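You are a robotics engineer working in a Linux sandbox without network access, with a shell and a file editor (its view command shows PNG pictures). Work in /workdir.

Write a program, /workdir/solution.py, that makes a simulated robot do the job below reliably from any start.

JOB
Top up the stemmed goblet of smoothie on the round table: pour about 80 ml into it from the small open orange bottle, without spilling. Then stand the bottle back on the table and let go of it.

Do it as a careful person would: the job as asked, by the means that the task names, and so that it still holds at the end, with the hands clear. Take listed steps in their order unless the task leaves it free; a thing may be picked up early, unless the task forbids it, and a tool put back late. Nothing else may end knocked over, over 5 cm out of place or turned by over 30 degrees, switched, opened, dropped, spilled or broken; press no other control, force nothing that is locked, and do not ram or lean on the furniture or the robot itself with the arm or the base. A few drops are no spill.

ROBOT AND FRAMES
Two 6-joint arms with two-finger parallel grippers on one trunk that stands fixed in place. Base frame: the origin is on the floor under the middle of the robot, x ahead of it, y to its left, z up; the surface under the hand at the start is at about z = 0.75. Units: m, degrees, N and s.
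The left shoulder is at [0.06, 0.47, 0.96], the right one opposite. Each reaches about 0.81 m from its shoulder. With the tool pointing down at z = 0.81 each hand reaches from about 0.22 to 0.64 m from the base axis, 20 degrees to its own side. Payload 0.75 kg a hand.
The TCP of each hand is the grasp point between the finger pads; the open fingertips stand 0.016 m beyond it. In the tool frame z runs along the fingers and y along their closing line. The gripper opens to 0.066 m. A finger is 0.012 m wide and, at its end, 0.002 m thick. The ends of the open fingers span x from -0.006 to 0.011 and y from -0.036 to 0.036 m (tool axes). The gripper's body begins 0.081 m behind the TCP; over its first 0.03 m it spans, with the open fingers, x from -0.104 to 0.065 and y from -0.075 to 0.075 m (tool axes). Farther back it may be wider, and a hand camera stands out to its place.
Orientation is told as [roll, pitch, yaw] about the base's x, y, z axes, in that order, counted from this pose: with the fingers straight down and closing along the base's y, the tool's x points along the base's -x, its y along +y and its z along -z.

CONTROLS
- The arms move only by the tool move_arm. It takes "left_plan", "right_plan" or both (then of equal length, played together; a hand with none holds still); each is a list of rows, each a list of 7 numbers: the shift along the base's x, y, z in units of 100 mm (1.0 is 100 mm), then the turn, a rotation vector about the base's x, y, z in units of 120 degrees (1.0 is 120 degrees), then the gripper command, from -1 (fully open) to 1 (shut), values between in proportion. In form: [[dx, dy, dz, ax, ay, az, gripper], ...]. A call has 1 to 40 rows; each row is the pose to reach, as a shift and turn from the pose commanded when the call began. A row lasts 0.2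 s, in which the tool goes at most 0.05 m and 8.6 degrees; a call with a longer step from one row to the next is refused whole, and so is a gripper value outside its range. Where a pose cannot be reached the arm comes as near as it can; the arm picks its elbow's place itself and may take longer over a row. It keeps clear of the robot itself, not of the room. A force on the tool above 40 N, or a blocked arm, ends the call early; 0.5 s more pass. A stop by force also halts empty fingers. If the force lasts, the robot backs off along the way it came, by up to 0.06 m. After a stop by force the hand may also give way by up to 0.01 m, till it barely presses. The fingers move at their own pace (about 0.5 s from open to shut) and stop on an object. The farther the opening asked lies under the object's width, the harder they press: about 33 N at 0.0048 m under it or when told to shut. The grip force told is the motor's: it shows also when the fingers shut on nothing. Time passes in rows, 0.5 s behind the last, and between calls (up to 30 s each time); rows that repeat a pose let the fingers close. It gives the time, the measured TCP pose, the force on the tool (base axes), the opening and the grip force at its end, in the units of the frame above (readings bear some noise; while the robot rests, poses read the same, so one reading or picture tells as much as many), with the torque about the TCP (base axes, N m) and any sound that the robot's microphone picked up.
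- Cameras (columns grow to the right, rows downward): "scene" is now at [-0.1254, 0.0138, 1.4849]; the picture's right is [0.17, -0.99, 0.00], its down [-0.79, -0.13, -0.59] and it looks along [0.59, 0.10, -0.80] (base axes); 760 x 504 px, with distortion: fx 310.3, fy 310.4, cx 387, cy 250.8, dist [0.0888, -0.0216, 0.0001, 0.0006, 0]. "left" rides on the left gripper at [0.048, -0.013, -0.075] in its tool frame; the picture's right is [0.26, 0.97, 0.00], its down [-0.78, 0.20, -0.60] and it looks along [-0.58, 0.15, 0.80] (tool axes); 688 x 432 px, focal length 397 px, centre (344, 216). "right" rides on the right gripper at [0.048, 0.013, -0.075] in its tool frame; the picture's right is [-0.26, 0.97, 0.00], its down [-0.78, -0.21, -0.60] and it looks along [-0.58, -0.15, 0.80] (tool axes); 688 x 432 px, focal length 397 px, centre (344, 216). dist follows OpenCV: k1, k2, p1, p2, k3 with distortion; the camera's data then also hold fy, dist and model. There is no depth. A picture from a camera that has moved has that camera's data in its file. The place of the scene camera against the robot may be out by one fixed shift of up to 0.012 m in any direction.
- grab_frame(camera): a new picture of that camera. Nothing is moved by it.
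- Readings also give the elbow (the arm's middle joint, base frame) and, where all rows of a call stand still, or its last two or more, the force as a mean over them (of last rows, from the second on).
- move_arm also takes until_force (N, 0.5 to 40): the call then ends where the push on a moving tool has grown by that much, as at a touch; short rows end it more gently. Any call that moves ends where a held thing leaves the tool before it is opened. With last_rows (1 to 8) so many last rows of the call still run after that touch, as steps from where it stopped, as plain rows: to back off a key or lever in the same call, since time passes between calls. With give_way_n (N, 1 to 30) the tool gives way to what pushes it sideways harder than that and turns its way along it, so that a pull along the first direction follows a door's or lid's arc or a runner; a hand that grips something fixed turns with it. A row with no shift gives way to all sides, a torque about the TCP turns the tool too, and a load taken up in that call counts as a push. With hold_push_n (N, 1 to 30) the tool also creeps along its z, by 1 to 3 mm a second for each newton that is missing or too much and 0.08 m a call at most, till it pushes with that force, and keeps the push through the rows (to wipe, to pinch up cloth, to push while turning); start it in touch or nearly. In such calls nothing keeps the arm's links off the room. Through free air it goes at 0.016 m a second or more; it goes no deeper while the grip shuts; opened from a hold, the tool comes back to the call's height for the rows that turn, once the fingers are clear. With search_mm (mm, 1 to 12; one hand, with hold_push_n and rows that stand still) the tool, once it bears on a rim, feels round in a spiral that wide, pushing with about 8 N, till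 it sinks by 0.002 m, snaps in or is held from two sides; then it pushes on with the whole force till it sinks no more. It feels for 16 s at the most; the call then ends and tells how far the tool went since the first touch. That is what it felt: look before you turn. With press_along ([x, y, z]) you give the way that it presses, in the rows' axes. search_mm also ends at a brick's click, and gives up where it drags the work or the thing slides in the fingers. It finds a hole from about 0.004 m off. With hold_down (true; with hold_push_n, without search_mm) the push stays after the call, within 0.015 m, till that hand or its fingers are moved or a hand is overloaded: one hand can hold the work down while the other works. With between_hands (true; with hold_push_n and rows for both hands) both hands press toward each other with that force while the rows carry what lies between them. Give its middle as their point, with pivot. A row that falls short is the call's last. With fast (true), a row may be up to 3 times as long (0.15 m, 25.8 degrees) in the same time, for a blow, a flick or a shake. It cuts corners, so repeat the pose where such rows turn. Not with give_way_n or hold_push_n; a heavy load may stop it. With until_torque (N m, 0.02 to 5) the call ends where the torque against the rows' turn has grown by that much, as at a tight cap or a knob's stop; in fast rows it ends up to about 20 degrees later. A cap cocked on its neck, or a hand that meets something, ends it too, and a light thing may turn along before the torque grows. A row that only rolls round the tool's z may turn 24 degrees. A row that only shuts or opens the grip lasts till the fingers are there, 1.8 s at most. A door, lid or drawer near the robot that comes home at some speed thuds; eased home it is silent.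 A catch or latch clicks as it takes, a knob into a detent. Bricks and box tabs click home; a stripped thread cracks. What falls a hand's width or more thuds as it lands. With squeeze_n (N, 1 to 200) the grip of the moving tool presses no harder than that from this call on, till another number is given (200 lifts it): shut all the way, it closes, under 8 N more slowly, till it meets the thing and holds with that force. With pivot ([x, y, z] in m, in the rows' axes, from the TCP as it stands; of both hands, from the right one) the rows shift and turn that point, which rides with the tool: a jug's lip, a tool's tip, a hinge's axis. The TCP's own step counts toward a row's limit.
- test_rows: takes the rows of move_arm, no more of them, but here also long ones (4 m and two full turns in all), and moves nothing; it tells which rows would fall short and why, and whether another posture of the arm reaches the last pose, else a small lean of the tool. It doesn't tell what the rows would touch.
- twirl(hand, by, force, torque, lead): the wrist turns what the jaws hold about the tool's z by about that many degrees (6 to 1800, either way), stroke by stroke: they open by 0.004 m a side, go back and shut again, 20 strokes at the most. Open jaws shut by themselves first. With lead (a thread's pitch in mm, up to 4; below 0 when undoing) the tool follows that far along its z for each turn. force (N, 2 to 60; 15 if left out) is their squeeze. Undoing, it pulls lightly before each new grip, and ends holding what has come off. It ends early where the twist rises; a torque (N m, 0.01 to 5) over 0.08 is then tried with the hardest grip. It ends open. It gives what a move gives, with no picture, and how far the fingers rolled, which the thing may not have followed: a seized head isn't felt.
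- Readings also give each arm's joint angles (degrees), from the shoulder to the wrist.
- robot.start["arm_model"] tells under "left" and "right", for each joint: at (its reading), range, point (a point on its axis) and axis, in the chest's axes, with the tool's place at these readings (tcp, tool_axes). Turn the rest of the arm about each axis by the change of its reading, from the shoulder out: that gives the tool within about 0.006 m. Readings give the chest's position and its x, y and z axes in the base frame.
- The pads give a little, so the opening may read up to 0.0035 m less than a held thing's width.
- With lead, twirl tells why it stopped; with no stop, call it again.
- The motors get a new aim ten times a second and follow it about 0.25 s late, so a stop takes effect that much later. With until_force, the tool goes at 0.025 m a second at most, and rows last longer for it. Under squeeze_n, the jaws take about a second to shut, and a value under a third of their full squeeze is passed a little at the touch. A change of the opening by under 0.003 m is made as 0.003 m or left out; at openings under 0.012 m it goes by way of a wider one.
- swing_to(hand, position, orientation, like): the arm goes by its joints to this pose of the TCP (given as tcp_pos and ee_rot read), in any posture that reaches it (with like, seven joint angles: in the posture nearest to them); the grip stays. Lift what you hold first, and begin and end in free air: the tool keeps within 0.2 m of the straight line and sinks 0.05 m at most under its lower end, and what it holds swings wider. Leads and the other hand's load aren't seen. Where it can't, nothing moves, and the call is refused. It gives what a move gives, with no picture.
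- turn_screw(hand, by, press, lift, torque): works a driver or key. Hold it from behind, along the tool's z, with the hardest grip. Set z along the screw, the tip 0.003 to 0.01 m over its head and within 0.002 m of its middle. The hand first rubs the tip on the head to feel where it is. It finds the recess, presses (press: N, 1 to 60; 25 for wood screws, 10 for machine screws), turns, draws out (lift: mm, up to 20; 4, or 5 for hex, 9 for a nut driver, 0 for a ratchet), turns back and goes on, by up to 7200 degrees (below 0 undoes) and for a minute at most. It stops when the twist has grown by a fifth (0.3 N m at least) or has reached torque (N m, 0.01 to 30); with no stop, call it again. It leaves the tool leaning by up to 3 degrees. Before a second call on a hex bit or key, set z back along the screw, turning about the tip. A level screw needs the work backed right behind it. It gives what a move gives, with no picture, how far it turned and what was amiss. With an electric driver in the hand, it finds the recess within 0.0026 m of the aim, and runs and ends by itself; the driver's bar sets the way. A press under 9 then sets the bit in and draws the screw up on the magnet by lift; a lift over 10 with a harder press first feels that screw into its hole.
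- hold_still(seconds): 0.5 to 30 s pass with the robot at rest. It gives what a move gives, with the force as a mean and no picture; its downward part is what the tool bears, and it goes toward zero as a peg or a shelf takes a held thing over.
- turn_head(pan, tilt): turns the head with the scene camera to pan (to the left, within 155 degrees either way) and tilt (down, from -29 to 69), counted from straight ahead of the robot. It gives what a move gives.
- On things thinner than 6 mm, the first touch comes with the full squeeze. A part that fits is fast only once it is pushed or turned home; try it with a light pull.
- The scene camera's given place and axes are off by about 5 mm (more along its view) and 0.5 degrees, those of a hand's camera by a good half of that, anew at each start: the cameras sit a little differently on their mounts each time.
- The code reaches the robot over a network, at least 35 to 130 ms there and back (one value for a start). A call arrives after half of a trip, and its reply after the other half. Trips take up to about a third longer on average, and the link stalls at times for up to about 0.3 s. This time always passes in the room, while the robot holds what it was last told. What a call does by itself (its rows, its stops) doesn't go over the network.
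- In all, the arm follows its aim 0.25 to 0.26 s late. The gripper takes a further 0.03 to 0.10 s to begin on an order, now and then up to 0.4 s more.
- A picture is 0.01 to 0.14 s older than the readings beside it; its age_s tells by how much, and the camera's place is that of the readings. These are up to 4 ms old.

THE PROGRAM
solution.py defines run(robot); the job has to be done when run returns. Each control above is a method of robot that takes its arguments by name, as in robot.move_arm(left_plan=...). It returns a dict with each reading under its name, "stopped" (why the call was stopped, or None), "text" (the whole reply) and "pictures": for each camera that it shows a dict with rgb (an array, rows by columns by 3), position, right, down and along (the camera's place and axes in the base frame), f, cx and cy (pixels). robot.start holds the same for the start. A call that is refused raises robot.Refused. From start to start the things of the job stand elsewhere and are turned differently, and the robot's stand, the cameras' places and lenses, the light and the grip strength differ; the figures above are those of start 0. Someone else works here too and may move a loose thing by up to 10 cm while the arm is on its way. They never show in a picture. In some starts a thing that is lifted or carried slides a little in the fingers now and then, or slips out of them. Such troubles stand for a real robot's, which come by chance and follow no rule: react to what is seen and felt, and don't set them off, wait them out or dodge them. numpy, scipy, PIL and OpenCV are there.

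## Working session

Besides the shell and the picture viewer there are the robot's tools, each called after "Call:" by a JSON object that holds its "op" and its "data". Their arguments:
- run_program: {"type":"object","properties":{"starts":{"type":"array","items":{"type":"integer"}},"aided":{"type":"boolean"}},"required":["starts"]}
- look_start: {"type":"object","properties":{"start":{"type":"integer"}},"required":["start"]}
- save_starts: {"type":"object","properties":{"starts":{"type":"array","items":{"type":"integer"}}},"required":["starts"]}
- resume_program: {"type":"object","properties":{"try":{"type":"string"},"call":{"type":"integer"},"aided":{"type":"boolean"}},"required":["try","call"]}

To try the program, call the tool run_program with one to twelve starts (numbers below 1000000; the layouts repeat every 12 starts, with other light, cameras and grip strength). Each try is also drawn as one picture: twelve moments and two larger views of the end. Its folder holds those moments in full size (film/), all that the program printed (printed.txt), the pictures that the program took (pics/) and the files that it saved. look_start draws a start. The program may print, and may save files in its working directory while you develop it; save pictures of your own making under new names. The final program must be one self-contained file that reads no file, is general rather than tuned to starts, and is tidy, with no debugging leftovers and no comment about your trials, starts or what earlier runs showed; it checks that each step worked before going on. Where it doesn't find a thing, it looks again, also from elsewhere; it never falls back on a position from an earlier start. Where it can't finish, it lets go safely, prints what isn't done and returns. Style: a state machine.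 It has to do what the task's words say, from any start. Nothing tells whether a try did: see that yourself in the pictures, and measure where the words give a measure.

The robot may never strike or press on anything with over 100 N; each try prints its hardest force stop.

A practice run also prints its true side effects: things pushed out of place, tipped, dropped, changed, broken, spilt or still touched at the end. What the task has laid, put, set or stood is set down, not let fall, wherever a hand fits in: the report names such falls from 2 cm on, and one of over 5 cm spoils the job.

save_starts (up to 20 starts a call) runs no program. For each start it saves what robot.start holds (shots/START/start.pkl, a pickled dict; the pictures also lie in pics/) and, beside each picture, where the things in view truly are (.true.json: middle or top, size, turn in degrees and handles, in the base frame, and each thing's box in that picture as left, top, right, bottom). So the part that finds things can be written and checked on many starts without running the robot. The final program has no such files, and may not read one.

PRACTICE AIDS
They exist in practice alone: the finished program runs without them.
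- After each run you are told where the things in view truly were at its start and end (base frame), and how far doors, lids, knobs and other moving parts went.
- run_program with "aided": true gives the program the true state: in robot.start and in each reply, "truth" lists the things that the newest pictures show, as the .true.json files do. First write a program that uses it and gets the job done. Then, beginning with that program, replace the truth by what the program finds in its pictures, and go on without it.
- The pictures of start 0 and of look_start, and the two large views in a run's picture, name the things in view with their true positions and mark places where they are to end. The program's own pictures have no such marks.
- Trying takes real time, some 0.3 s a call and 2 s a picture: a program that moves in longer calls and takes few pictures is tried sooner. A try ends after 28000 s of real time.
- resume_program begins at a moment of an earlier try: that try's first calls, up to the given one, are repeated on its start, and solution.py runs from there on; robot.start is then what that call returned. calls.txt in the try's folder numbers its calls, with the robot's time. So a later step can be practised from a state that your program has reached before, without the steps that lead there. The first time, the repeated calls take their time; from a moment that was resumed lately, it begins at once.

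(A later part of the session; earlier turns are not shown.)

View /tmp/m0.png

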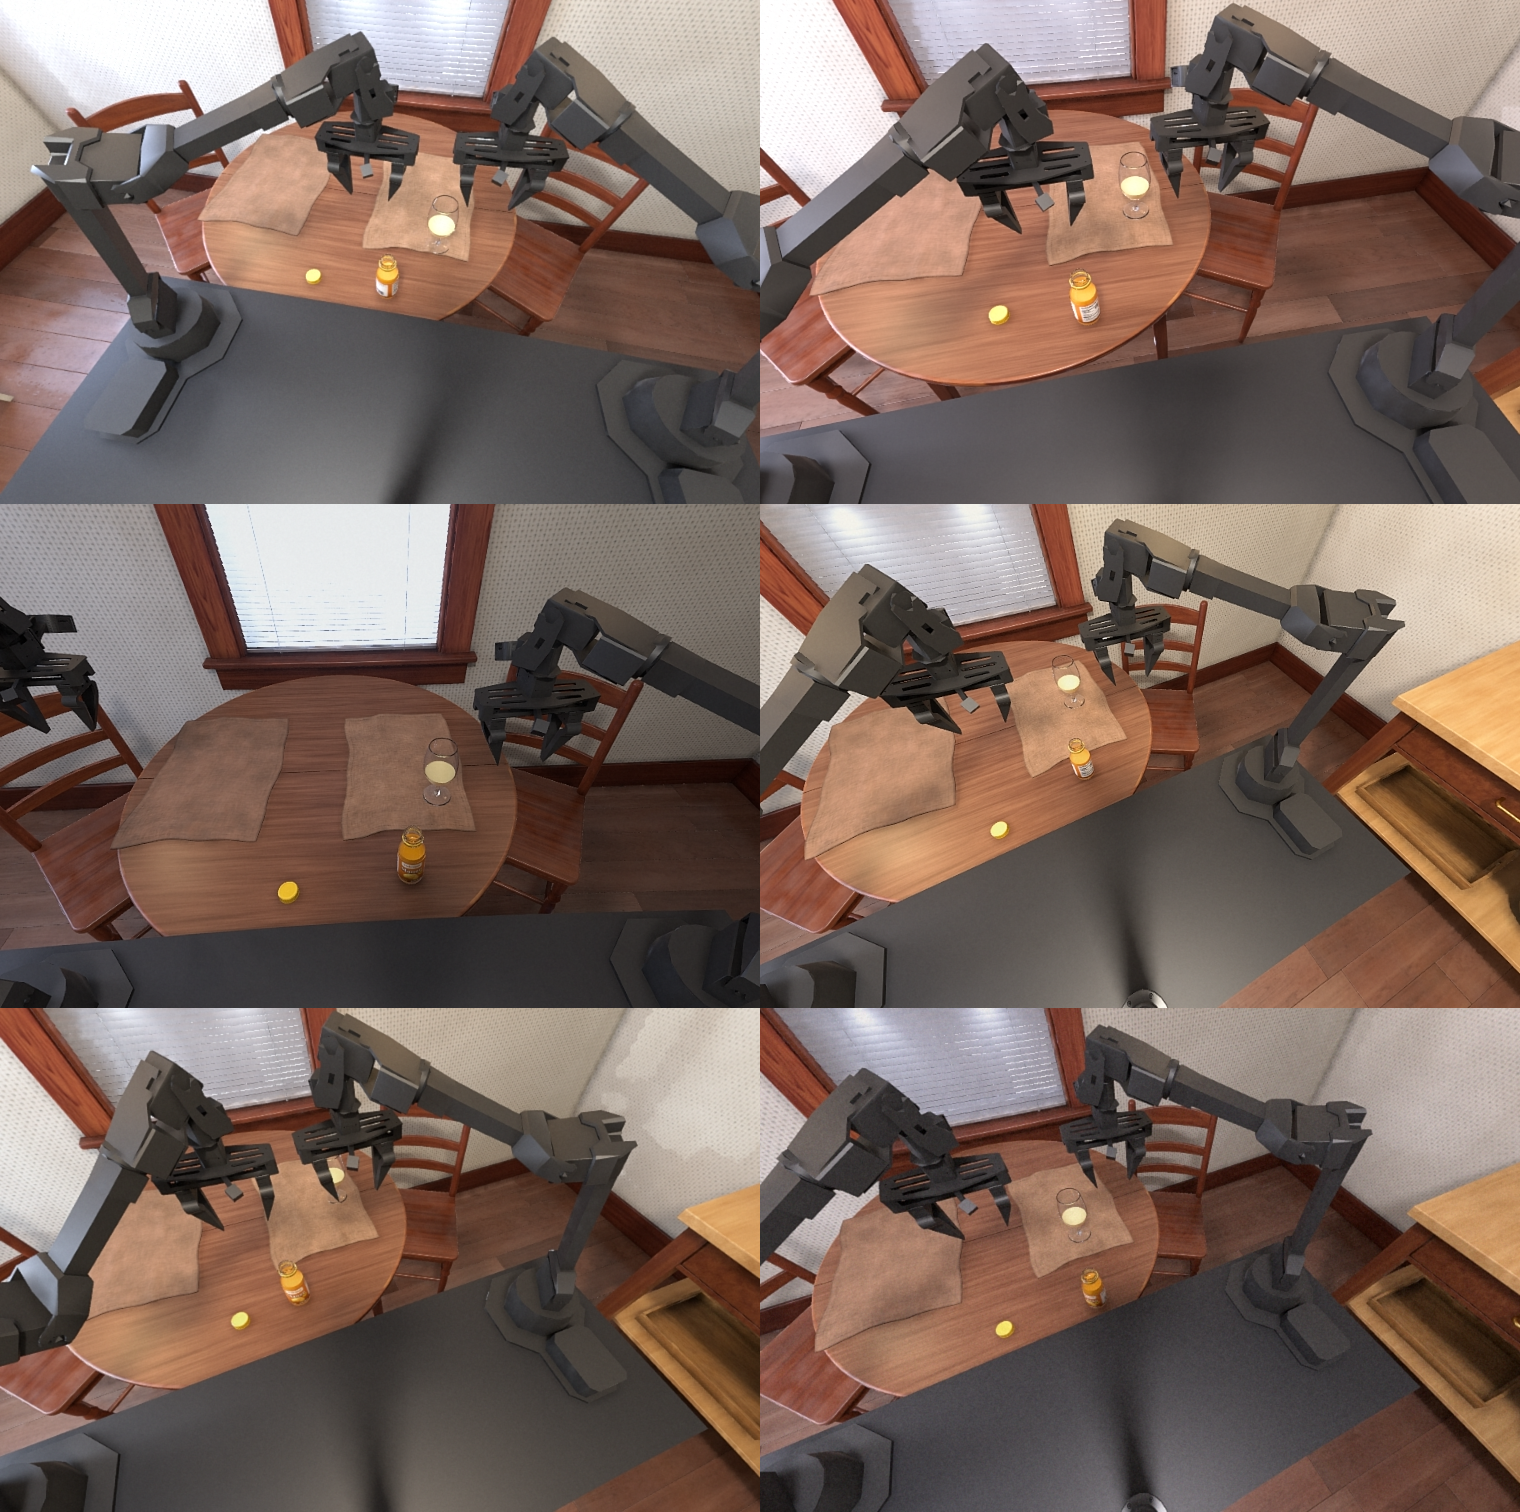

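View /tmp/m6.png

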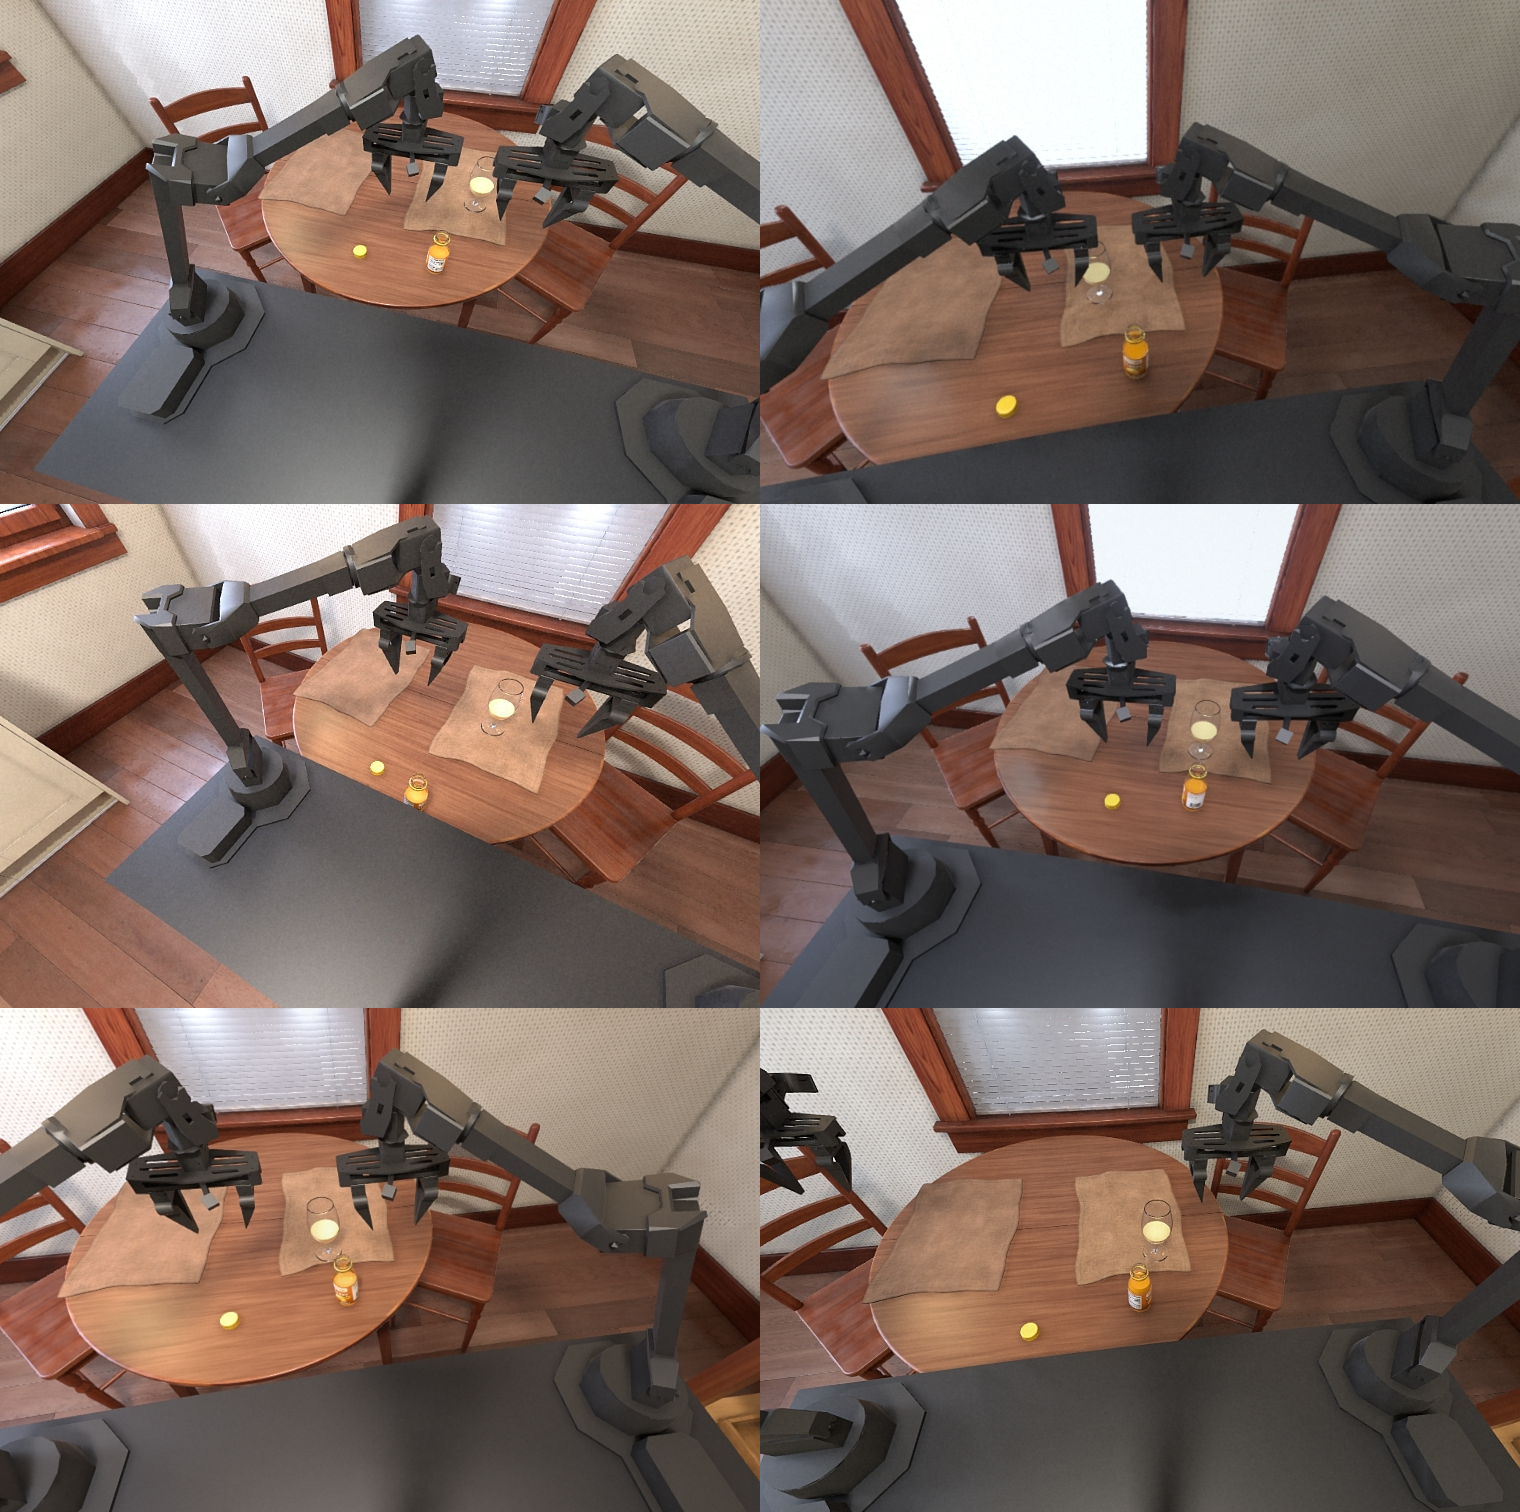

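```bash
mkdir -p /workdir/dev; cd /workdir; cat > dev/base0.py <<'EOF'
import numpy as np, pickle, time
from scipy.spatial.transform import Rotation as Rot
R0=np.diag([-1.,1,-1])
SH={'left':np.array([0.06,0.47,0.96]),'right':np.array([0.06,-0.47,0.96])}
def pose(r,h):
    return np.array(r[h+'_tcp_pos']), Rot.from_euler('xyz',r[h+'_ee_rot'],degrees=True).as_matrix()@R0
def euler(R):
    import warnings
    with warnings.catch_warnings():
        warnings.simplefilter('ignore')
        return Rot.from_matrix(R@R0).as_euler('xyz',degrees=True).tolist()
def heading(h,p):
    return np.degrees(np.arctan2(p[1]-SH[h][1],p[0]-SH[h][0]))
def toolR(head,dip,roll=0):
    return Rot.from_euler('z',head,degrees=True).as_matrix()@Rot.from_euler('y',dip-90,degrees=True).as_matrix()@R0@Rot.from_euler('z',roll,degrees=True).as_matrix()
def joints(h,p,dip,roll):
    hd=heading(h,p); R=toolR(hd,dip,roll); w=p-0.2*R[:,2]-SH[h]
    r=np.hypot(*w[:2]); z=w[2]; d=min(np.hypot(r,z),0.605); a,b=0.3059,0.3
    A=np.degrees(np.arccos((a*a+d*d-b*b)/(2*a*d))); B=np.degrees(np.arccos((b*b+d*d-a*a)/(2*b*d))); e=np.degrees(np.arctan2(z,r))
    q2=90-(e+A)-11.31; fe=e-B; q3=90-q2-fe; q5=fe+dip
    s=1 if h=='right' else -1
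    return [s*hd,q2,0,q3,0,q5,s*roll]
class Bot:
    def __init__(s,robot):
        s.robot=robot; s.r=robot.start; s.cmd={h:pose(s.r,h) for h in SH}; s.grip={h:(-1 if s.r[h+'_opening']>0.063 else 1) for h in SH}; s.log=[]
    def swing(s,h,p,dip,roll=0):
        p=np.array(p,float); R=toolR(heading(h,p),dip,roll)
        s.r=s.robot.swing_to(hand=h,position=p.tolist(),orientation=euler(R),like=[float(v) for v in joints(h,p,dip,roll)])
        s.cmd[h]=(p,R); s.show('swing',h)
    def go(s,h,way,step=0.03,turn=6,hold=0,**kw):
        p0,Ra=s.cmd[h]; rows=[]; pp,Rp=p0,Ra
        for p,R in way:
            p=np.array(p,float); rv=Rot.from_matrix(R@Rp.T).as_rotvec()
            n=max(1,int(np.ceil(max(np.linalg.norm(p-pp)/step,np.degrees(np.linalg.norm(rv))/turn)-1e-6)))
            for i in range(1,n+1):
                pi=pp+(p-pp)*i/n; Ri=Rot.from_rotvec(rv*i/n).as_matrix()@Rp
                rows.append([*((pi-p0)*10),*(Rot.from_matrix(Ri@Ra.T).as_rotvec(degrees=True)/120),s.grip[h]])
            pp,Rp=p,R
        rows+= [rows[-1]]*hold
        s.r=s.robot.move_arm(**{h+'_plan':[[float(v) for v in r] for r in rows]},**kw)
        s.cmd[h]=(pp,Rp); s.show('go',h)
    def show(s,tag,h):
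        r=s.r; p,R=pose(r,h)
        print(tag,h,'t',r['clock'],'p',p,'err mm',np.round((p-s.cmd[h][0])*1000,1),'deg',np.round(Rot.from_matrix(s.cmd[h][1].T@R).as_rotvec(degrees=True),1),'q',r[h+'_joint angles'],'F',r[h+'_force'],'T',r[h+'_ft_torque'],'open',r[h+'_opening'],r[h+'_finger_force'],r['stopped'],list(r.get('pictures',{})))
    def pic(s,c,tag=''):
        r=s.robot.grab_frame(camera=c)
        s.log.append(dict(tag=tag,cam=c,pic=r['pictures'][c],truth=r.get('truth'),r={k:v for k,v in s.r.items() if k!='pictures'},cmd=dict(s.cmd)))
        return r
    def save(s): pickle.dump(s.log,open('log.pkl','wb'))
def things(r):
    t=r['truth']
    if isinstance(t,dict): t=t['things']
    return {x['name']:x for x in t}
EOF
cat > dev/exp1.py <<'EOF'
def run(robot):
    b=Bot(robot)
    try:
        print(robot.start['truth'])
        T=things(robot.start); B=np.array(T['smoothie bottle']['centre']); G=np.array(T['goblet']['centre'])
        hd=np.radians(heading('left',G)); u=np.array([np.cos(hd),np.sin(hd),0])
        b.swing('left',[0.42,0.35,1.1],20,0)
        print(b.r['text'])
        p=G-u*0.19; p[2]=0.97
        b.swing('left',p-u*0.05+[0,0,0.1],-15,165)
        b.go('left',[(p,toolR(heading('left',p),-15,165))])
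        print(b.r['text'])
        r=b.pic('left'); print(r['text'], r.keys(), r['truth'])
        hd=heading('right',B); u=np.array([np.cos(np.radians(hd)),np.sin(np.radians(hd)),0])
        R=toolR(hd,5); g=np.array([B[0],B[1],0.835])
        b.swing('right',g-u*0.12+[0,0,0.12],5)
        b.pic('scene'); b.pic('right')
        b.go('right',[(g-u*0.12+[0,0,0.03],toolR(hd,25))]); b.pic('right')
        b.go('right',[(g-u*0.07+[0,0,0.01],R)]); b.pic('right'); b.pic('scene')
    finally:
        b.save()
EOF
cat dev/base0.py dev/exp1.py > solution.py
```

```text
(no output)
```

Call:
{"op": "run_program", "data": {"starts": [0], "aided": true}}

```text
start 0: the program crashed; ended at 3 s after 2 calls; force stops 0; side effects: none; picture: runs/002_start0/film.png
truly, at the start (base frame, m): smoothie bottle middle [0.277, 0.074, 0.824], turned 114.0 degrees; goblet middle [0.457, -0.046, 0.838], turned 37.0 degrees; lid middle [0.28, 0.28, 0.757], turned -90.0 degrees
truly, at the end (base frame, m): smoothie bottle middle [0.277, 0.074, 0.824], turned 114.0 degrees; goblet middle [0.457, -0.046, 0.838], turned 37.0 degrees; lid middle [0.28, 0.28, 0.757], turned -90.0 degrees
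[{'name': 'smoothie bottle', 'centre': [0.277, 0.074, 0.824], 'size': [0.056, 0.056, 0.148], 'yaw': 114.0, 'tilt': 0, 'foot_top_z': [0.75, 0.898]}, {'name': 'goblet', 'centre': [0.457, -0.046, 0.838], 'size': [0.082, 0.08, 0.17], 'yaw': 37.0, 'tilt': 1, 'foot_top_z': [0.751, 0.924]}, {'name': 'lid', 'centre': [0.28, 0.28, 0.757], 'size': [0.041, 0.041, 0.015], 'yaw': -90.0, 'tilt': 0, 'foot_top_z': [0.75, 0.765]}]
swing left t 2.8 p [0.4217 0.3481 1.091 ] err mm [ 1.7 -1.9 -9. ] deg [ 0.3  1.6 -0. ] q [18.5, -28.5, 0.0, 135.5, 2.5, 4.7, -2.5] F [10.4, -4.3, 3.9] T [0.21, 0.31, -0.01] open 0.066 0.0 None []
clock: 2.8
left_tcp_pos: [0.4217, 0.3481, 1.091]
left_ee_rot: [-0.3, -68.4, -18.4]
left_force: [10.4, -4.3, 3.9]
left_ft_torque: [0.21, 0.31, -0.01]
left_opening: 0.066
left_finger_force: 0.0
left_joint angles: [18.5, -28.5, 0.0, 135.5, 2.5, 4.7, -2.5]
left_elbow: [-0.026, 0.4991, 1.2518]
right_tcp_pos: [0.2746, -0.0932, 1.1263]
right_ee_rot: [-0.6, 0.2, 0.1]
right_force: [-0.3, -2.6, -1.5]
right_ft_torque: [-0.06, 0.12, 0.06]
right_opening: 0.066
right_finger_force: 0.1
right_joint angles: [60.4, 18.9, 0.0, 51.4, 0.0, 110.4, 60.2]
right_elbow: [0.1361, -0.3371, 1.2252]
chest position: [-0.0001, 0.0002, 0.9599]
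chest axes: [[1.0, 0.0, 0.0], [0.0, 1.0, 0.0], [0.0, 0.0, 1.0]]
head pan, tilt: [9.6, 53.6]
Traceback (most recent call last):
  File "solution.py", line 63, in run
    b.swing('left',p-u*0.05+[0,0,0.1],-15,165)
    ~~~~~~~^^^^^^^^^^^^^^^^^^^^^^^^^^^^^^^^^^^
  File "solution.py", line 28, in swing
    s.r=s.robot.swing_to(hand=h,position=p.tolist(),orientation=euler(R),like=[float(v) for v in joints(h,p,dip,roll)])
        ~~~~~~~~~~~~~~~~^^^^^^^^^^^^^^^^^^^^^^^^^^^^^^^^^^^^^^^^^^^^^^^^^^^^^^^^^^^^^^^^^^^^^^^^^^^^^^^^^^^^^^^^^^^^^^^
Refused: it found no way there; nothing moved
```

```bash
cd /workdir; cat >> dev/base0.py <<'EOF'
def cyl(h,p,R):
    hd=heading(h,p); L=toolR(hd,0).T@R
    z=L[:,2]; dip=np.degrees(np.arctan2(z[0],z[2])); M=toolR(hd,dip).T@R
    return np.array([hd,np.hypot(*(p-SH[h])[:2]),p[2],dip,np.degrees(np.arctan2(M[1,0],M[0,0]))])
def uncyl(h,c):
    a=np.radians(c[0]); return np.array([SH[h][0]+c[1]*np.cos(a),SH[h][1]+c[1]*np.sin(a),c[2]]),toolR(c[0],c[3],c[4])
def sweep(b,h,p,dip,roll=0,step=0.04,turn=7):
    p=np.array(p,float); c0=cyl(h,*b.cmd[h]); c1=np.array([heading(h,p),np.hypot(*(p-SH[h])[:2]),p[2],dip,roll])
    n=1
    while True:
        way=[b.cmd[h]]+[uncyl(h,c0+(c1-c0)*i/n) for i in range(1,n+1)]
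        if all(np.linalg.norm(a[0]-c[0])<step and Rot.from_matrix(a[1]@c[1].T).magnitude()<np.radians(turn) for a,c in zip(way,way[1:])): break
        n+=1
    way=way[1:]
    for i in range(0,n,24): b.go(h,way[i:i+24],step=0.05,turn=8.5)
EOF
cat > dev/exp1.py <<'EOF'
def run(robot):
    b=Bot(robot)
    try:
        T=things(robot.start); B=np.array(T['smoothie bottle']['centre']); G=np.array(T['goblet']['centre'])
        hd=np.radians(heading('left',G)); u=np.array([np.cos(hd),np.sin(hd),0])
        sweep(b,'left',[0.45,0.2,1.1],-15,-165)
        print(b.r['text'][:200])
        p=G-u*0.19; p[2]=1.07
        sweep(b,'left',p,-10,-165)
        r=b.pic('left'); print(r['text'], r.keys(), r['truth'])
        sweep(b,'left',[0.55,0.3,1.1],-15,-165)
        hd=heading('right',B); u=np.array([np.cos(np.radians(hd)),np.sin(np.radians(hd)),0])
        R=toolR(hd,5); g=np.array([B[0],B[1],0.835])
        sweep(b,'right',g-u*0.12+[0,0,0.15],15)
        b.pic('scene'); b.pic('right')
        b.go('right',[(g-u*0.12+[0,0,0.03],toolR(hd,35))]); b.pic('right')
        b.go('right',[(g-u*0.07+[0,0,0.01],toolR(hd,20))]); b.pic('right'); b.pic('scene')
        b.go('right',[(g-u*0.07+[0,0,0.01],toolR(hd,5))]); b.pic('right'); b.pic('scene')
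    finally:
        b.save()
EOF
cat dev/base0.py dev/exp1.py > solution.py
```

```text
(no output)
```

Call:
{"op": "run_program", "data": {"starts": [1], "aided": true}}

```text
start 1: the program ran to its end; ended at 17 s after 15 calls; force stops 0; side effects: none; picture: runs/003_start1/film.png
truly, at the start (base frame, m): smoothie bottle middle [0.346, 0.039, 0.824], turned 55.0 degrees; goblet middle [0.655, -0.119, 0.837], turned 84.0 degrees; lid middle [0.38, 0.23, 0.757], turned -90.0 degrees
truly, at the end (base frame, m): smoothie bottle middle [0.346, 0.039, 0.824], turned 55.0 degrees; goblet middle [0.655, -0.119, 0.837], turned 84.0 degrees; lid middle [0.38, 0.23, 0.757], turned -90.0 degrees; placemat middle [0.745, -0.036, 0.752], its own corners [[0.501, 0.122, 0.752], [0.51, -0.194, 0.752], [0.973, -0.185, 0.753], [0.964, 0.131, 0.752]], 100% lying open
go left t 4.2 p [0.4046 0.1504 1.1038] err mm [-45.4 -49.6   3.8] deg [-25.1 -26.3  31.9] q [43.2, -11.7, 0.0, 119.9, -24.6, 2.0, 157.3] F [9.0, -9.4, 2.7] T [0.25, 0.28, 0.17] open 0.0659 0.0 None []
clock: 4.2
left_tcp_pos: [0.4046, 0.1504, 1.1038]
left_ee_rot: [-63.7, 39.3, 65.1]
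left_force: [9.0, -9.4, 2.7]
left_ft_torque: [0.25, 0.28, 0.17]
left_opening: 0.0659
left_finger_force: 0.0
left_join
go left t 6.0 p [ 0.472  -0.0278  1.0777] err mm [-48.  -42.5   7.7] deg [-24.  -25.9  32.1] q [49.9, 22.3, 0.0, 78.3, 7.1, 13.6, 125.1] F [-11.6, 13.5, -3.3] T [-0.15, -0.19, 0.05] open 0.0659 0.0 None []
taken dict_keys(['stopped', 'text', 'taken', 'truth', 'pictures']) [{'name': 'smoothie bottle', 'centre': [0.346, 0.039, 0.824], 'size': [0.056, 0.056, 0.148], 'yaw': 55.0, 'tilt': 0, 'foot_top_z': [0.75, 0.898]}, {'name': 'goblet', 'centre': [0.655, -0.119, 0.837], 'size': [0.082, 0.08, 0.17], 'yaw': 84.0, 'tilt': 0, 'foot_top_z': [0.752, 0.922]}, {'name': 'lid', 'centre': [0.38, 0.23, 0.757], 'size': [0.041, 0.041, 0.015], 'yaw': -90.0, 'tilt': 0, 'foot_top_z': [0.75, 0.765]}, {'name': 'placemat', 'centre': [0.745, -0.036, 0.752], 'corners': [[0.973, -0.185, 0.753], [0.964, 0.131, 0.752], [0.501, 0.122, 0.752], [0.51, -0.194, 0.752]], 'top_z': 0.755, 'own_corners': [[0.501, 0.122, 0.752], [0.51, -0.194, 0.752], [0.973, -0.185, 0.753], [0.964, 0.131, 0.752]], 'lies_open': 1.0}]
go left t 8.5 p [0.5075 0.2497 1.1013] err mm [-42.5 -50.3   1.3] deg [-25.2 -26.4  32. ] q [25.9, -6.3, 0.0, 114.6, 20.8, 1.9, 111.1] F [13.4, -6.5, 1.6] T [0.15, 0.31, -0.16] open 0.0659 0.1 None []
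go right t 11.6 p [ 0.2912 -0.0895  1.0204] err mm [  4.  -23.9  35.4] deg [ 3.  15.5 11.3] q [58.5, -9.4, 0.0, 127.9, 13.3, 2.2, -2.9] F [1.2, -0.2, 6.6] T [-0.39, 0.26, 0.14] open 0.0659 0.0 None []
go right t 13.3 p [ 0.2918 -0.0944  0.8987] err mm [  4.6 -28.8  33.7] deg [ 2.8 15.4 11.2] q [58.2, 5.9, 0.0, 125.7, 2.1, 9.1, 7.3] F [-6.2, -9.9, -0.2] T [0.29, -0.28, 0.05] open 0.0659 0.0 None []
go right t 14.7 p [ 0.3144 -0.0513  0.8758] err mm [  2.7 -29.3  30.8] deg [ 2.8 16.4 11.3] q [58.5, 16.8, 0.0, 124.9, -2.4, -15.1, 12.5] F [-5.3, -7.7, 5.1] T [-0.4, 0.26, -0.06] open 0.0659 0.2 None []
go right t 16.2 p [ 0.318  -0.0473  0.8796] err mm [  6.3 -25.3  34.6] deg [ 3.3 15.7 11.2] q [58.5, 22.0, 0.0, 130.0, -0.5, -41.1, 11.0] F [2.3, 1.9, 6.7] T [-0.32, 0.15, -0.01] open 0.0659 0.1 None []
```

```bash
cd /workdir; ls runs/003_start1 runs/003_start1/pics; cat runs/003_start1/calls.txt | cut -c1-200; cat > dev/mont.py <<'EOF'
import sys
from PIL import Image
def mont(files,out,cols=2,scale=1.0):
    ims=[Image.open(f).convert('RGB') if isinstance(f,str) else Image.fromarray(f) for f in files]
    ims=[i.resize((int(i.width*scale),int(i.height*scale)),Image.LANCZOS) for i in ims]
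    w=max(i.width for i in ims); h=max(i.height for i in ims)
    W=Image.new('RGB',(w*cols,h*((len(ims)+cols-1)//cols)))
    for j,im in enumerate(ims): W.paste(im,((j%cols)*w,(j//cols)*h))
    W.save(out)
if __name__=='__main__':
    mont(sys.argv[4:],sys.argv[1],int(sys.argv[2]),float(sys.argv[3]))
EOF
python3 dev/mont.py /tmp/m.png 2 1 runs/003_start1/pics/00[1-9]*.png runs/003_start1/pics/01*.png || python3 dev/mont.py /tmp/m.png 2 1 runs/003_start1/pics/00[1-9]*.png
```

```text
runs/003_start1:
calls.txt
film
film.png
log.pkl
pics
printed.txt
solution.py

runs/003_start1/pics:
000_left.json
000_left.png
000_right.json
000_right.png
000_scene.json
000_scene.png
004_left.json
004_left.png
008_scene.json
008_scene.png
009_right.json
009_right.png
011_right.json
011_right.png
013_right.json
013_right.png
014_scene.json
014_scene.png
016_right.json
016_right.png
017_scene.json
017_scene.png
1 4.2 s move_arm
2 6.0 s move_arm
3 6.2 s grab_frame
4 8.5 s move_arm
5 11.6 s move_arm
6 11.7 s grab_frame
7 11.8 s grab_frame
8 13.3 s move_arm
9 13.4 s grab_frame
10 14.7 s move_arm
11 14.8 s grab_frame
12 15.0 s grab_frame
13 16.2 s move_arm
14 16.3 s grab_frame
15 16.5 s grab_frame
```

View /tmp/m.png

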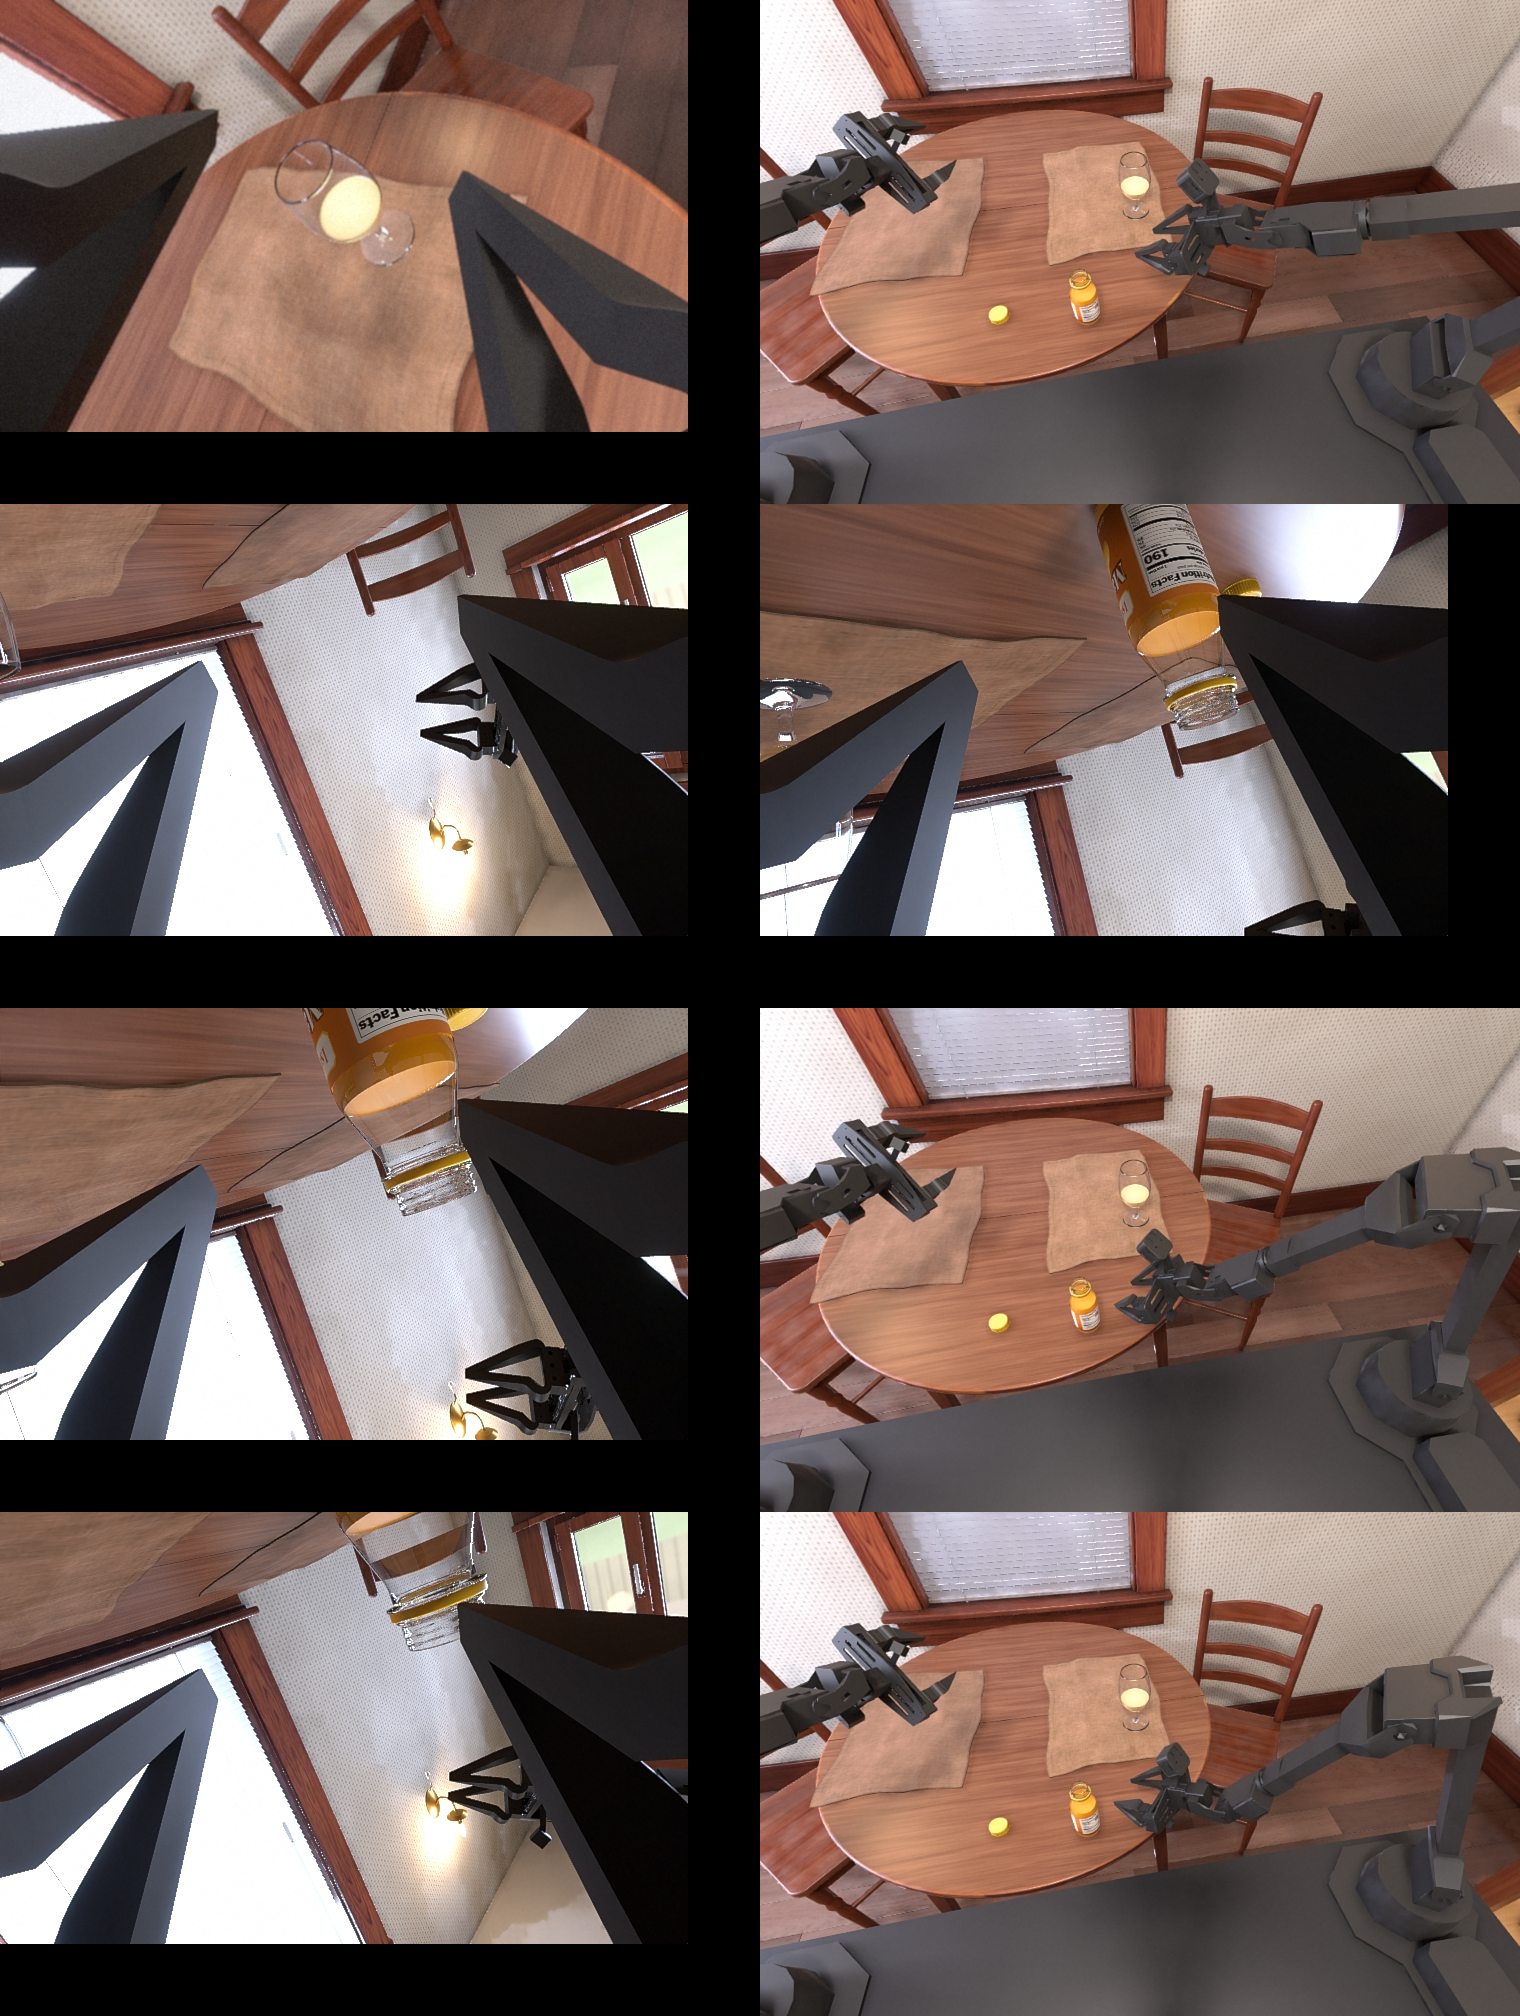

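```bash
cd /workdir; cat > dev/exp1.py <<'EOF'
def run(robot):
    b=Bot(robot)
    def sw(*a):
        try: b.swing(*a); return True
        except robot.Refused as e: print('REFUSED',a,e); return False
    def extra(r):
        print([l for l in r['text'].split('\n') if not l.startswith(('left_','right_','chest','clock','head'))],[k for k in r if not k.startswith(('left_','right_','chest','clock','head'))])
    try:
        T=things(robot.start); B=np.array(T['smoothie bottle']['centre']); G=np.array(T['goblet']['centre'])
        hd=np.radians(heading('left',G)); u=np.array([np.cos(hd),np.sin(hd),0])
        sw('left',[0.55,0.3,1.1],-15,-165)
        sw('left',[0.55,0.3,1.1],-15,165)
        sw('left',[0.55,0.3,1.1],-15,0)
        sw('left',[0.55,0.3,1.1],-15,90)
        sw('left',[0.55,0.3,1.1],-15,165)
        p=G-u*0.16; p[2]=1.0
        sweep(b,'left',p,-15,165); extra(b.r)
        b.pic('left')
        p=G-u*0.12; p[2]=0.96
        sweep(b,'left',p,-15,165); extra(b.r)
        b.pic('left')
        p=G-u*0.14; p[2]=0.89
        sweep(b,'left',p,-30,165); extra(b.r)
        b.pic('left')
        p=G-u*0.11; p[2]=1.01
        sweep(b,'left',p,0,165); extra(b.r)
        b.pic('left')
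        hd=heading('right',B); u=np.array([np.cos(np.radians(hd)),np.sin(np.radians(hd)),0])
        g=np.array([B[0],B[1],0.835])
        sweep(b,'right',g-u*0.12+[0,0,0.15],15); extra(b.r)
        sw('right',g-u*0.12+[0,0,0.15],0)
        sw('right',[0.5,-0.4,1.05],0)
    finally:
        b.save()
EOF
cat dev/base0.py dev/exp1.py > solution.py
```

```text
(no output)
```

Call:
{"op": "run_program", "data": {"starts": [1], "aided": true}}

```text
start 1: the program ran to its end; ended at 18 s after 17 calls; force stops 0; side effects: none; picture: runs/004_start1/film.png
truly, at the start (base frame, m): smoothie bottle middle [0.346, 0.039, 0.824], turned 55.0 degrees; goblet middle [0.655, -0.119, 0.837], turned 84.0 degrees; lid middle [0.38, 0.23, 0.757], turned -90.0 degrees
truly, at the end (base frame, m): smoothie bottle middle [0.346, 0.039, 0.824], turned 55.0 degrees; goblet middle [0.655, -0.119, 0.837], turned 84.0 degrees; lid middle [0.38, 0.23, 0.757], turned -90.0 degrees; placemat middle [0.745, -0.036, 0.752], its own corners [[0.501, 0.122, 0.752], [0.51, -0.194, 0.752], [0.973, -0.185, 0.753], [0.964, 0.131, 0.752]], 100% lying open
 t 8.7 p [ 0.4717 -0.0184  1.0064] err mm [-98.   16.2  46.4] deg [ 29.8 -30.3 -72.2] q [49.7, 25.0, 0.0, 88.2, 31.8, 1.1, -121.2] F [-13.7, 7.7, 2.6] T [-0.07, -0.12, 0.03] open 0.0659 0.1 None []
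["left joints allow a turn about the tool's z of: [0.0, 0.0]"] ['stopped', 'text', "left joints allow a turn about the tool's z of", 'truth', 'pictures']
go left t 9.6 p [ 0.4724 -0.0189  1.0063] err mm [-83.1   1.6 116.3] deg [ 42.6 -39.9 -70.4] q [49.7, 25.2, 0.0, 88.0, 32.8, 1.1, -121.9] F [-12.4, 8.1, 2.9] T [-0.05, -0.19, 0.04] open 0.0659 0.1 None []
["left hand out of reach, approached as far as the arm can: row 1 (row 1: the arm can't take that pose from this posture; short by 0.027 m and 6.0 degrees)", "left joints allow a turn about the tool's z of: [50.0, -360.0]"] ['stopped', 'text', 'left hand out of reach, approached as far as the arm can', "left joints allow a turn about the tool's z of", 'truth', 'pictures']
go left t 10.6 p [ 0.4726 -0.0189  1.0065] err mm [-104.2   22.7   -3.5] deg [ 17.1 -20.3 -73.8] q [49.7, 25.2, 0.0, 88.0, 32.8, 1.1, -121.9] F [-11.0, 6.5, 2.6] T [0.0, -0.15, 0.02] open 0.0659 0.1 None []
["left hand out of reach, approached as far as the arm can: row 1 (row 1: the arm can't take that pose from this posture; short by 0.024 m and 6.0 degrees)", "left joints allow a turn about the tool's z of: [50.0, -360.0]"] ['stopped', 'text', 'left hand out of reach, approached as far as the arm can', "left joints allow a turn about the tool's z of", 'truth', 'pictures']
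go right t 13.9 p [ 0.2911 -0.0893  1.0206] err mm [  3.9 -23.7  35.6] deg [ 2.9 15.5 11.3] q [58.5, -9.4, 0.0, 128.0, 15.6, 2.2, -5.3] F [1.8, -0.6, 6.5] T [-0.32, 0.31, 0.07] open 0.0659 0.0 None []
["right hand out of reach, approached as far as the arm can: row 12 (row 12: the arm can't take that pose from this posture; short by 0.011 m and 6.0 degrees)", "right joints allow a turn about the tool's z of: [230.0, -190.0]"] ['stopped', 'text', 'right hand out of reach, approached as far as the arm can', "right joints allow a turn about the tool's z of", 'truth', 'pictures']
swing right t 15.9 p [ 0.2873 -0.065   0.9829] err mm [ 0.1  0.6 -2.1] deg [-0.4  0.4 -0.1] q [60.5, 10.7, 0.0, 139.1, -0.7, -59.4, 0.2] F [3.0, 0.5, 7.3] T [-0.4, 0.18, 0.1] open 0.0659 0.1 None []
swing right t 17.7 p [ 0.5024 -0.3985  1.0371] err mm [  2.4   1.5 -12.9] deg [-0.2  1.4  0. ] q [9.2, -2.8, 0.0, 140.1, 0.0, -45.9, 0.0] F [11.4, 3.8, -8.1] T [0.11, -0.4, -0.07] open 0.0659 0.0 None []
```

```bash
cd /workdir; head -9 runs/004_start1/printed.txt | cut -c1-420
```

```text
REFUSED ('left', [0.55, 0.3, 1.1], -15, -165) it found no way there; nothing moved
REFUSED ('left', [0.55, 0.3, 1.1], -15, 165) it found no way there; nothing moved
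REFUSED ('left', [0.55, 0.3, 1.1], -15, 0) it found no way there; nothing moved
REFUSED ('left', [0.55, 0.3, 1.1], -15, 90) it found no way there; nothing moved
REFUSED ('left', [0.55, 0.3, 1.1], -15, 165) it found no way there; nothing moved
go left t 6.3 p [0.4399 0.009  1.0505] err mm [-2.2  1.2  6.4] deg [ 1.8 -0.9  0.1] q [50.1, 14.6, 0.0, 95.7, 19.4, 3.9, -105.3] F [2.2, 0.1, 6.0] T [0.32, 0.22, -0.15] open 0.0659 0.0 None []
go left t 7.2 p [0.444  0.0078 1.0488] err mm [-97.3  14.2  48.8] deg [ 28.2 -29.4 -72.6] q [50.1, 15.3, 0.0, 95.9, 21.4, 1.4, -110.6] F [3.3, 0.5, 5.9] T [0.29, 0.26, -0.15] open 0.0659 0.0 None []
["left hand out of reach, approached as far as the arm can: row 1 (row 1: the arm can't take that pose from this posture; short by 0.004 m and 3.0 degrees)", "left joints allow a turn about the tool's z of: [90.0, -360.0]"] ['stopped', 'text', 'left hand out of reach, approached as far as the arm can', "left joints allow a turn about the tool's z of", 'truth', 'pictures']
go left t 8.7 p [ 0.4717 -0.0184  1.0064] err mm [-98.   16.2  46.4] deg [ 29.8 -30.3 -72.2] q [49.7, 25.0, 0.0, 88.2, 31.8, 1.1, -121.2] F [-13.7, 7.7, 2.6] T [-0.07, -0.12, 0.03] open 0.0659 0.1 None []
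```

```bash
cd /workdir; cat > dev/exp1.py <<'EOF'
def run(robot):
    b=Bot(robot)
    b.show=lambda tag,h: print(tag,h,b.r['clock'],b.r[h+'_joint angles'],np.round((pose(b.r,h)[0]-b.cmd[h][0])*1000))
    def sw(*a):
        try: b.swing(*a); return True
        except robot.Refused as e: print('REFUSED',a,np.round(joints(a[0],np.array(a[1]),*a[2:]))); return False
    try:
        T=things(robot.start); B=np.array(T['smoothie bottle']['centre']); G=np.array(T['goblet']['centre'])
        hd=np.radians(heading('left',G)); u=np.array([np.cos(hd),np.sin(hd),0])
        for d in (-15,0,15,30,45):
            if sw('right',[0.55,-0.4,1.1],d,0): break
        sw('right',[0.55,-0.4,1.1],0,0)
        sw('right',[0.55,-0.4,1.1],-15,0)
        for d in (-15,0,15,30,45):
            if sw('left',[0.55,0.3,1.25],d,0): break
        sw('left',[0.55,0.3,1.1],0,0)
        sw('left',[0.55,0.3,1.1],-15,0)
        for r in (165,140,110,80):
            if sw('left',[0.55,0.3,1.1],-15,r): break
        sw('left',[0.55,0.3,1.1],-15,165)
        p=G-u*0.16; p[2]=1.0
        sweep(b,'left',p,-15,165)
        b.pic('left')
        p=G-u*0.12; p[2]=0.96
        sweep(b,'left',p,-15,165)
        b.pic('left')
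        p=G-u*0.14; p[2]=0.91
        sweep(b,'left',p,-20,165)
        b.pic('left')
        p=G-u*0.11; p[2]=1.01
        sweep(b,'left',p,0,165)
        b.pic('left')
    finally:
        b.save()
EOF
cat dev/base0.py dev/exp1.py > solution.py
```

```text
(no output)
```

Call:
{"op": "run_program", "data": {"starts": [1], "aided": true}}

```text
start 1: the program ran to its end; ended at 22 s after 18 calls; force stops 0; side effects: none; picture: runs/005_start1/film.png
truly, at the start (base frame, m): smoothie bottle middle [0.346, 0.039, 0.824], turned 55.0 degrees; goblet middle [0.655, -0.119, 0.837], turned 84.0 degrees; lid middle [0.38, 0.23, 0.757], turned -90.0 degrees
truly, at the end (base frame, m): smoothie bottle middle [0.346, 0.039, 0.824], turned 55.0 degrees; goblet middle [0.655, -0.119, 0.837], turned 84.0 degrees; placemat middle [0.745, -0.036, 0.752], its own corners [[0.501, 0.122, 0.752], [0.51, -0.194, 0.752], [0.973, -0.185, 0.753], [0.964, 0.131, 0.752]], 100% lying open; lid middle [0.38, 0.23, 0.757], turned -90.0 degrees
REFUSED ('right', [0.55, -0.4, 1.1], -15, 0) [  8.   5.   0. 129.   0. -58.   0.]
swing right 3.6 [8.2, -1.2, 0.0, 125.9, -0.2, -32.3, 0.2] [  4.   2. -18.]
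swing right 4.5 [8.2, -1.3, 0.0, 126.0, -0.2, -32.3, 0.2] [  4.   1. -18.]
swing right 5.8 [8.1, 4.6, 0.0, 128.5, 0.1, -57.4, 0.0] [ 1. -1. -2.]
REFUSED ('left', [0.55, 0.3, 1.25], -15, 0) [ 19.  -5.   0. 108.   0. -28.   0.]
swing left 9.0 [19.3, -5.7, 0.0, 100.4, -5.4, -2.1, 5.2] [  8.  -5. -19.]
swing left 10.4 [18.9, 0.9, 0.0, 120.8, -0.5, -31.1, 0.2] [ 1.  1. -1.]
swing left 11.7 [19.0, 8.2, 0.0, 123.5, -0.2, -55.8, 0.0] [ 1.  0. -2.]
swing left 14.7 [19.1, 8.5, 0.0, 123.6, -0.2, -56.7, -164.5] [ 0. -0. -3.]
swing left 15.5 [19.1, 8.5, 0.0, 123.6, -0.2, -56.7, -164.5] [ 0. -0. -3.]
go left 17.9 [44.6, 43.6, 0.0, 86.0, 0.1, -53.3, -165.0] [-0.  3. -8.]
go left 19.1 [44.8, 55.2, 0.0, 71.6, 0.3, -50.4, -165.1] [ -2.   2. -10.]
go left 20.2 [44.8, 62.0, 0.0, 71.7, 0.2, -62.9, -165.3] [ 1. -1. -4.]
go left 21.6 [44.7, 47.5, 0.0, 70.1, -0.3, -24.2, -164.8] [ -0.   0. -42.]
```

```bash
cd /workdir; python3 dev/mont.py /tmp/m.png 2 1 $(ls runs/005_start1/pics/*left.png | tail -4)
```

```text
(no output)
```

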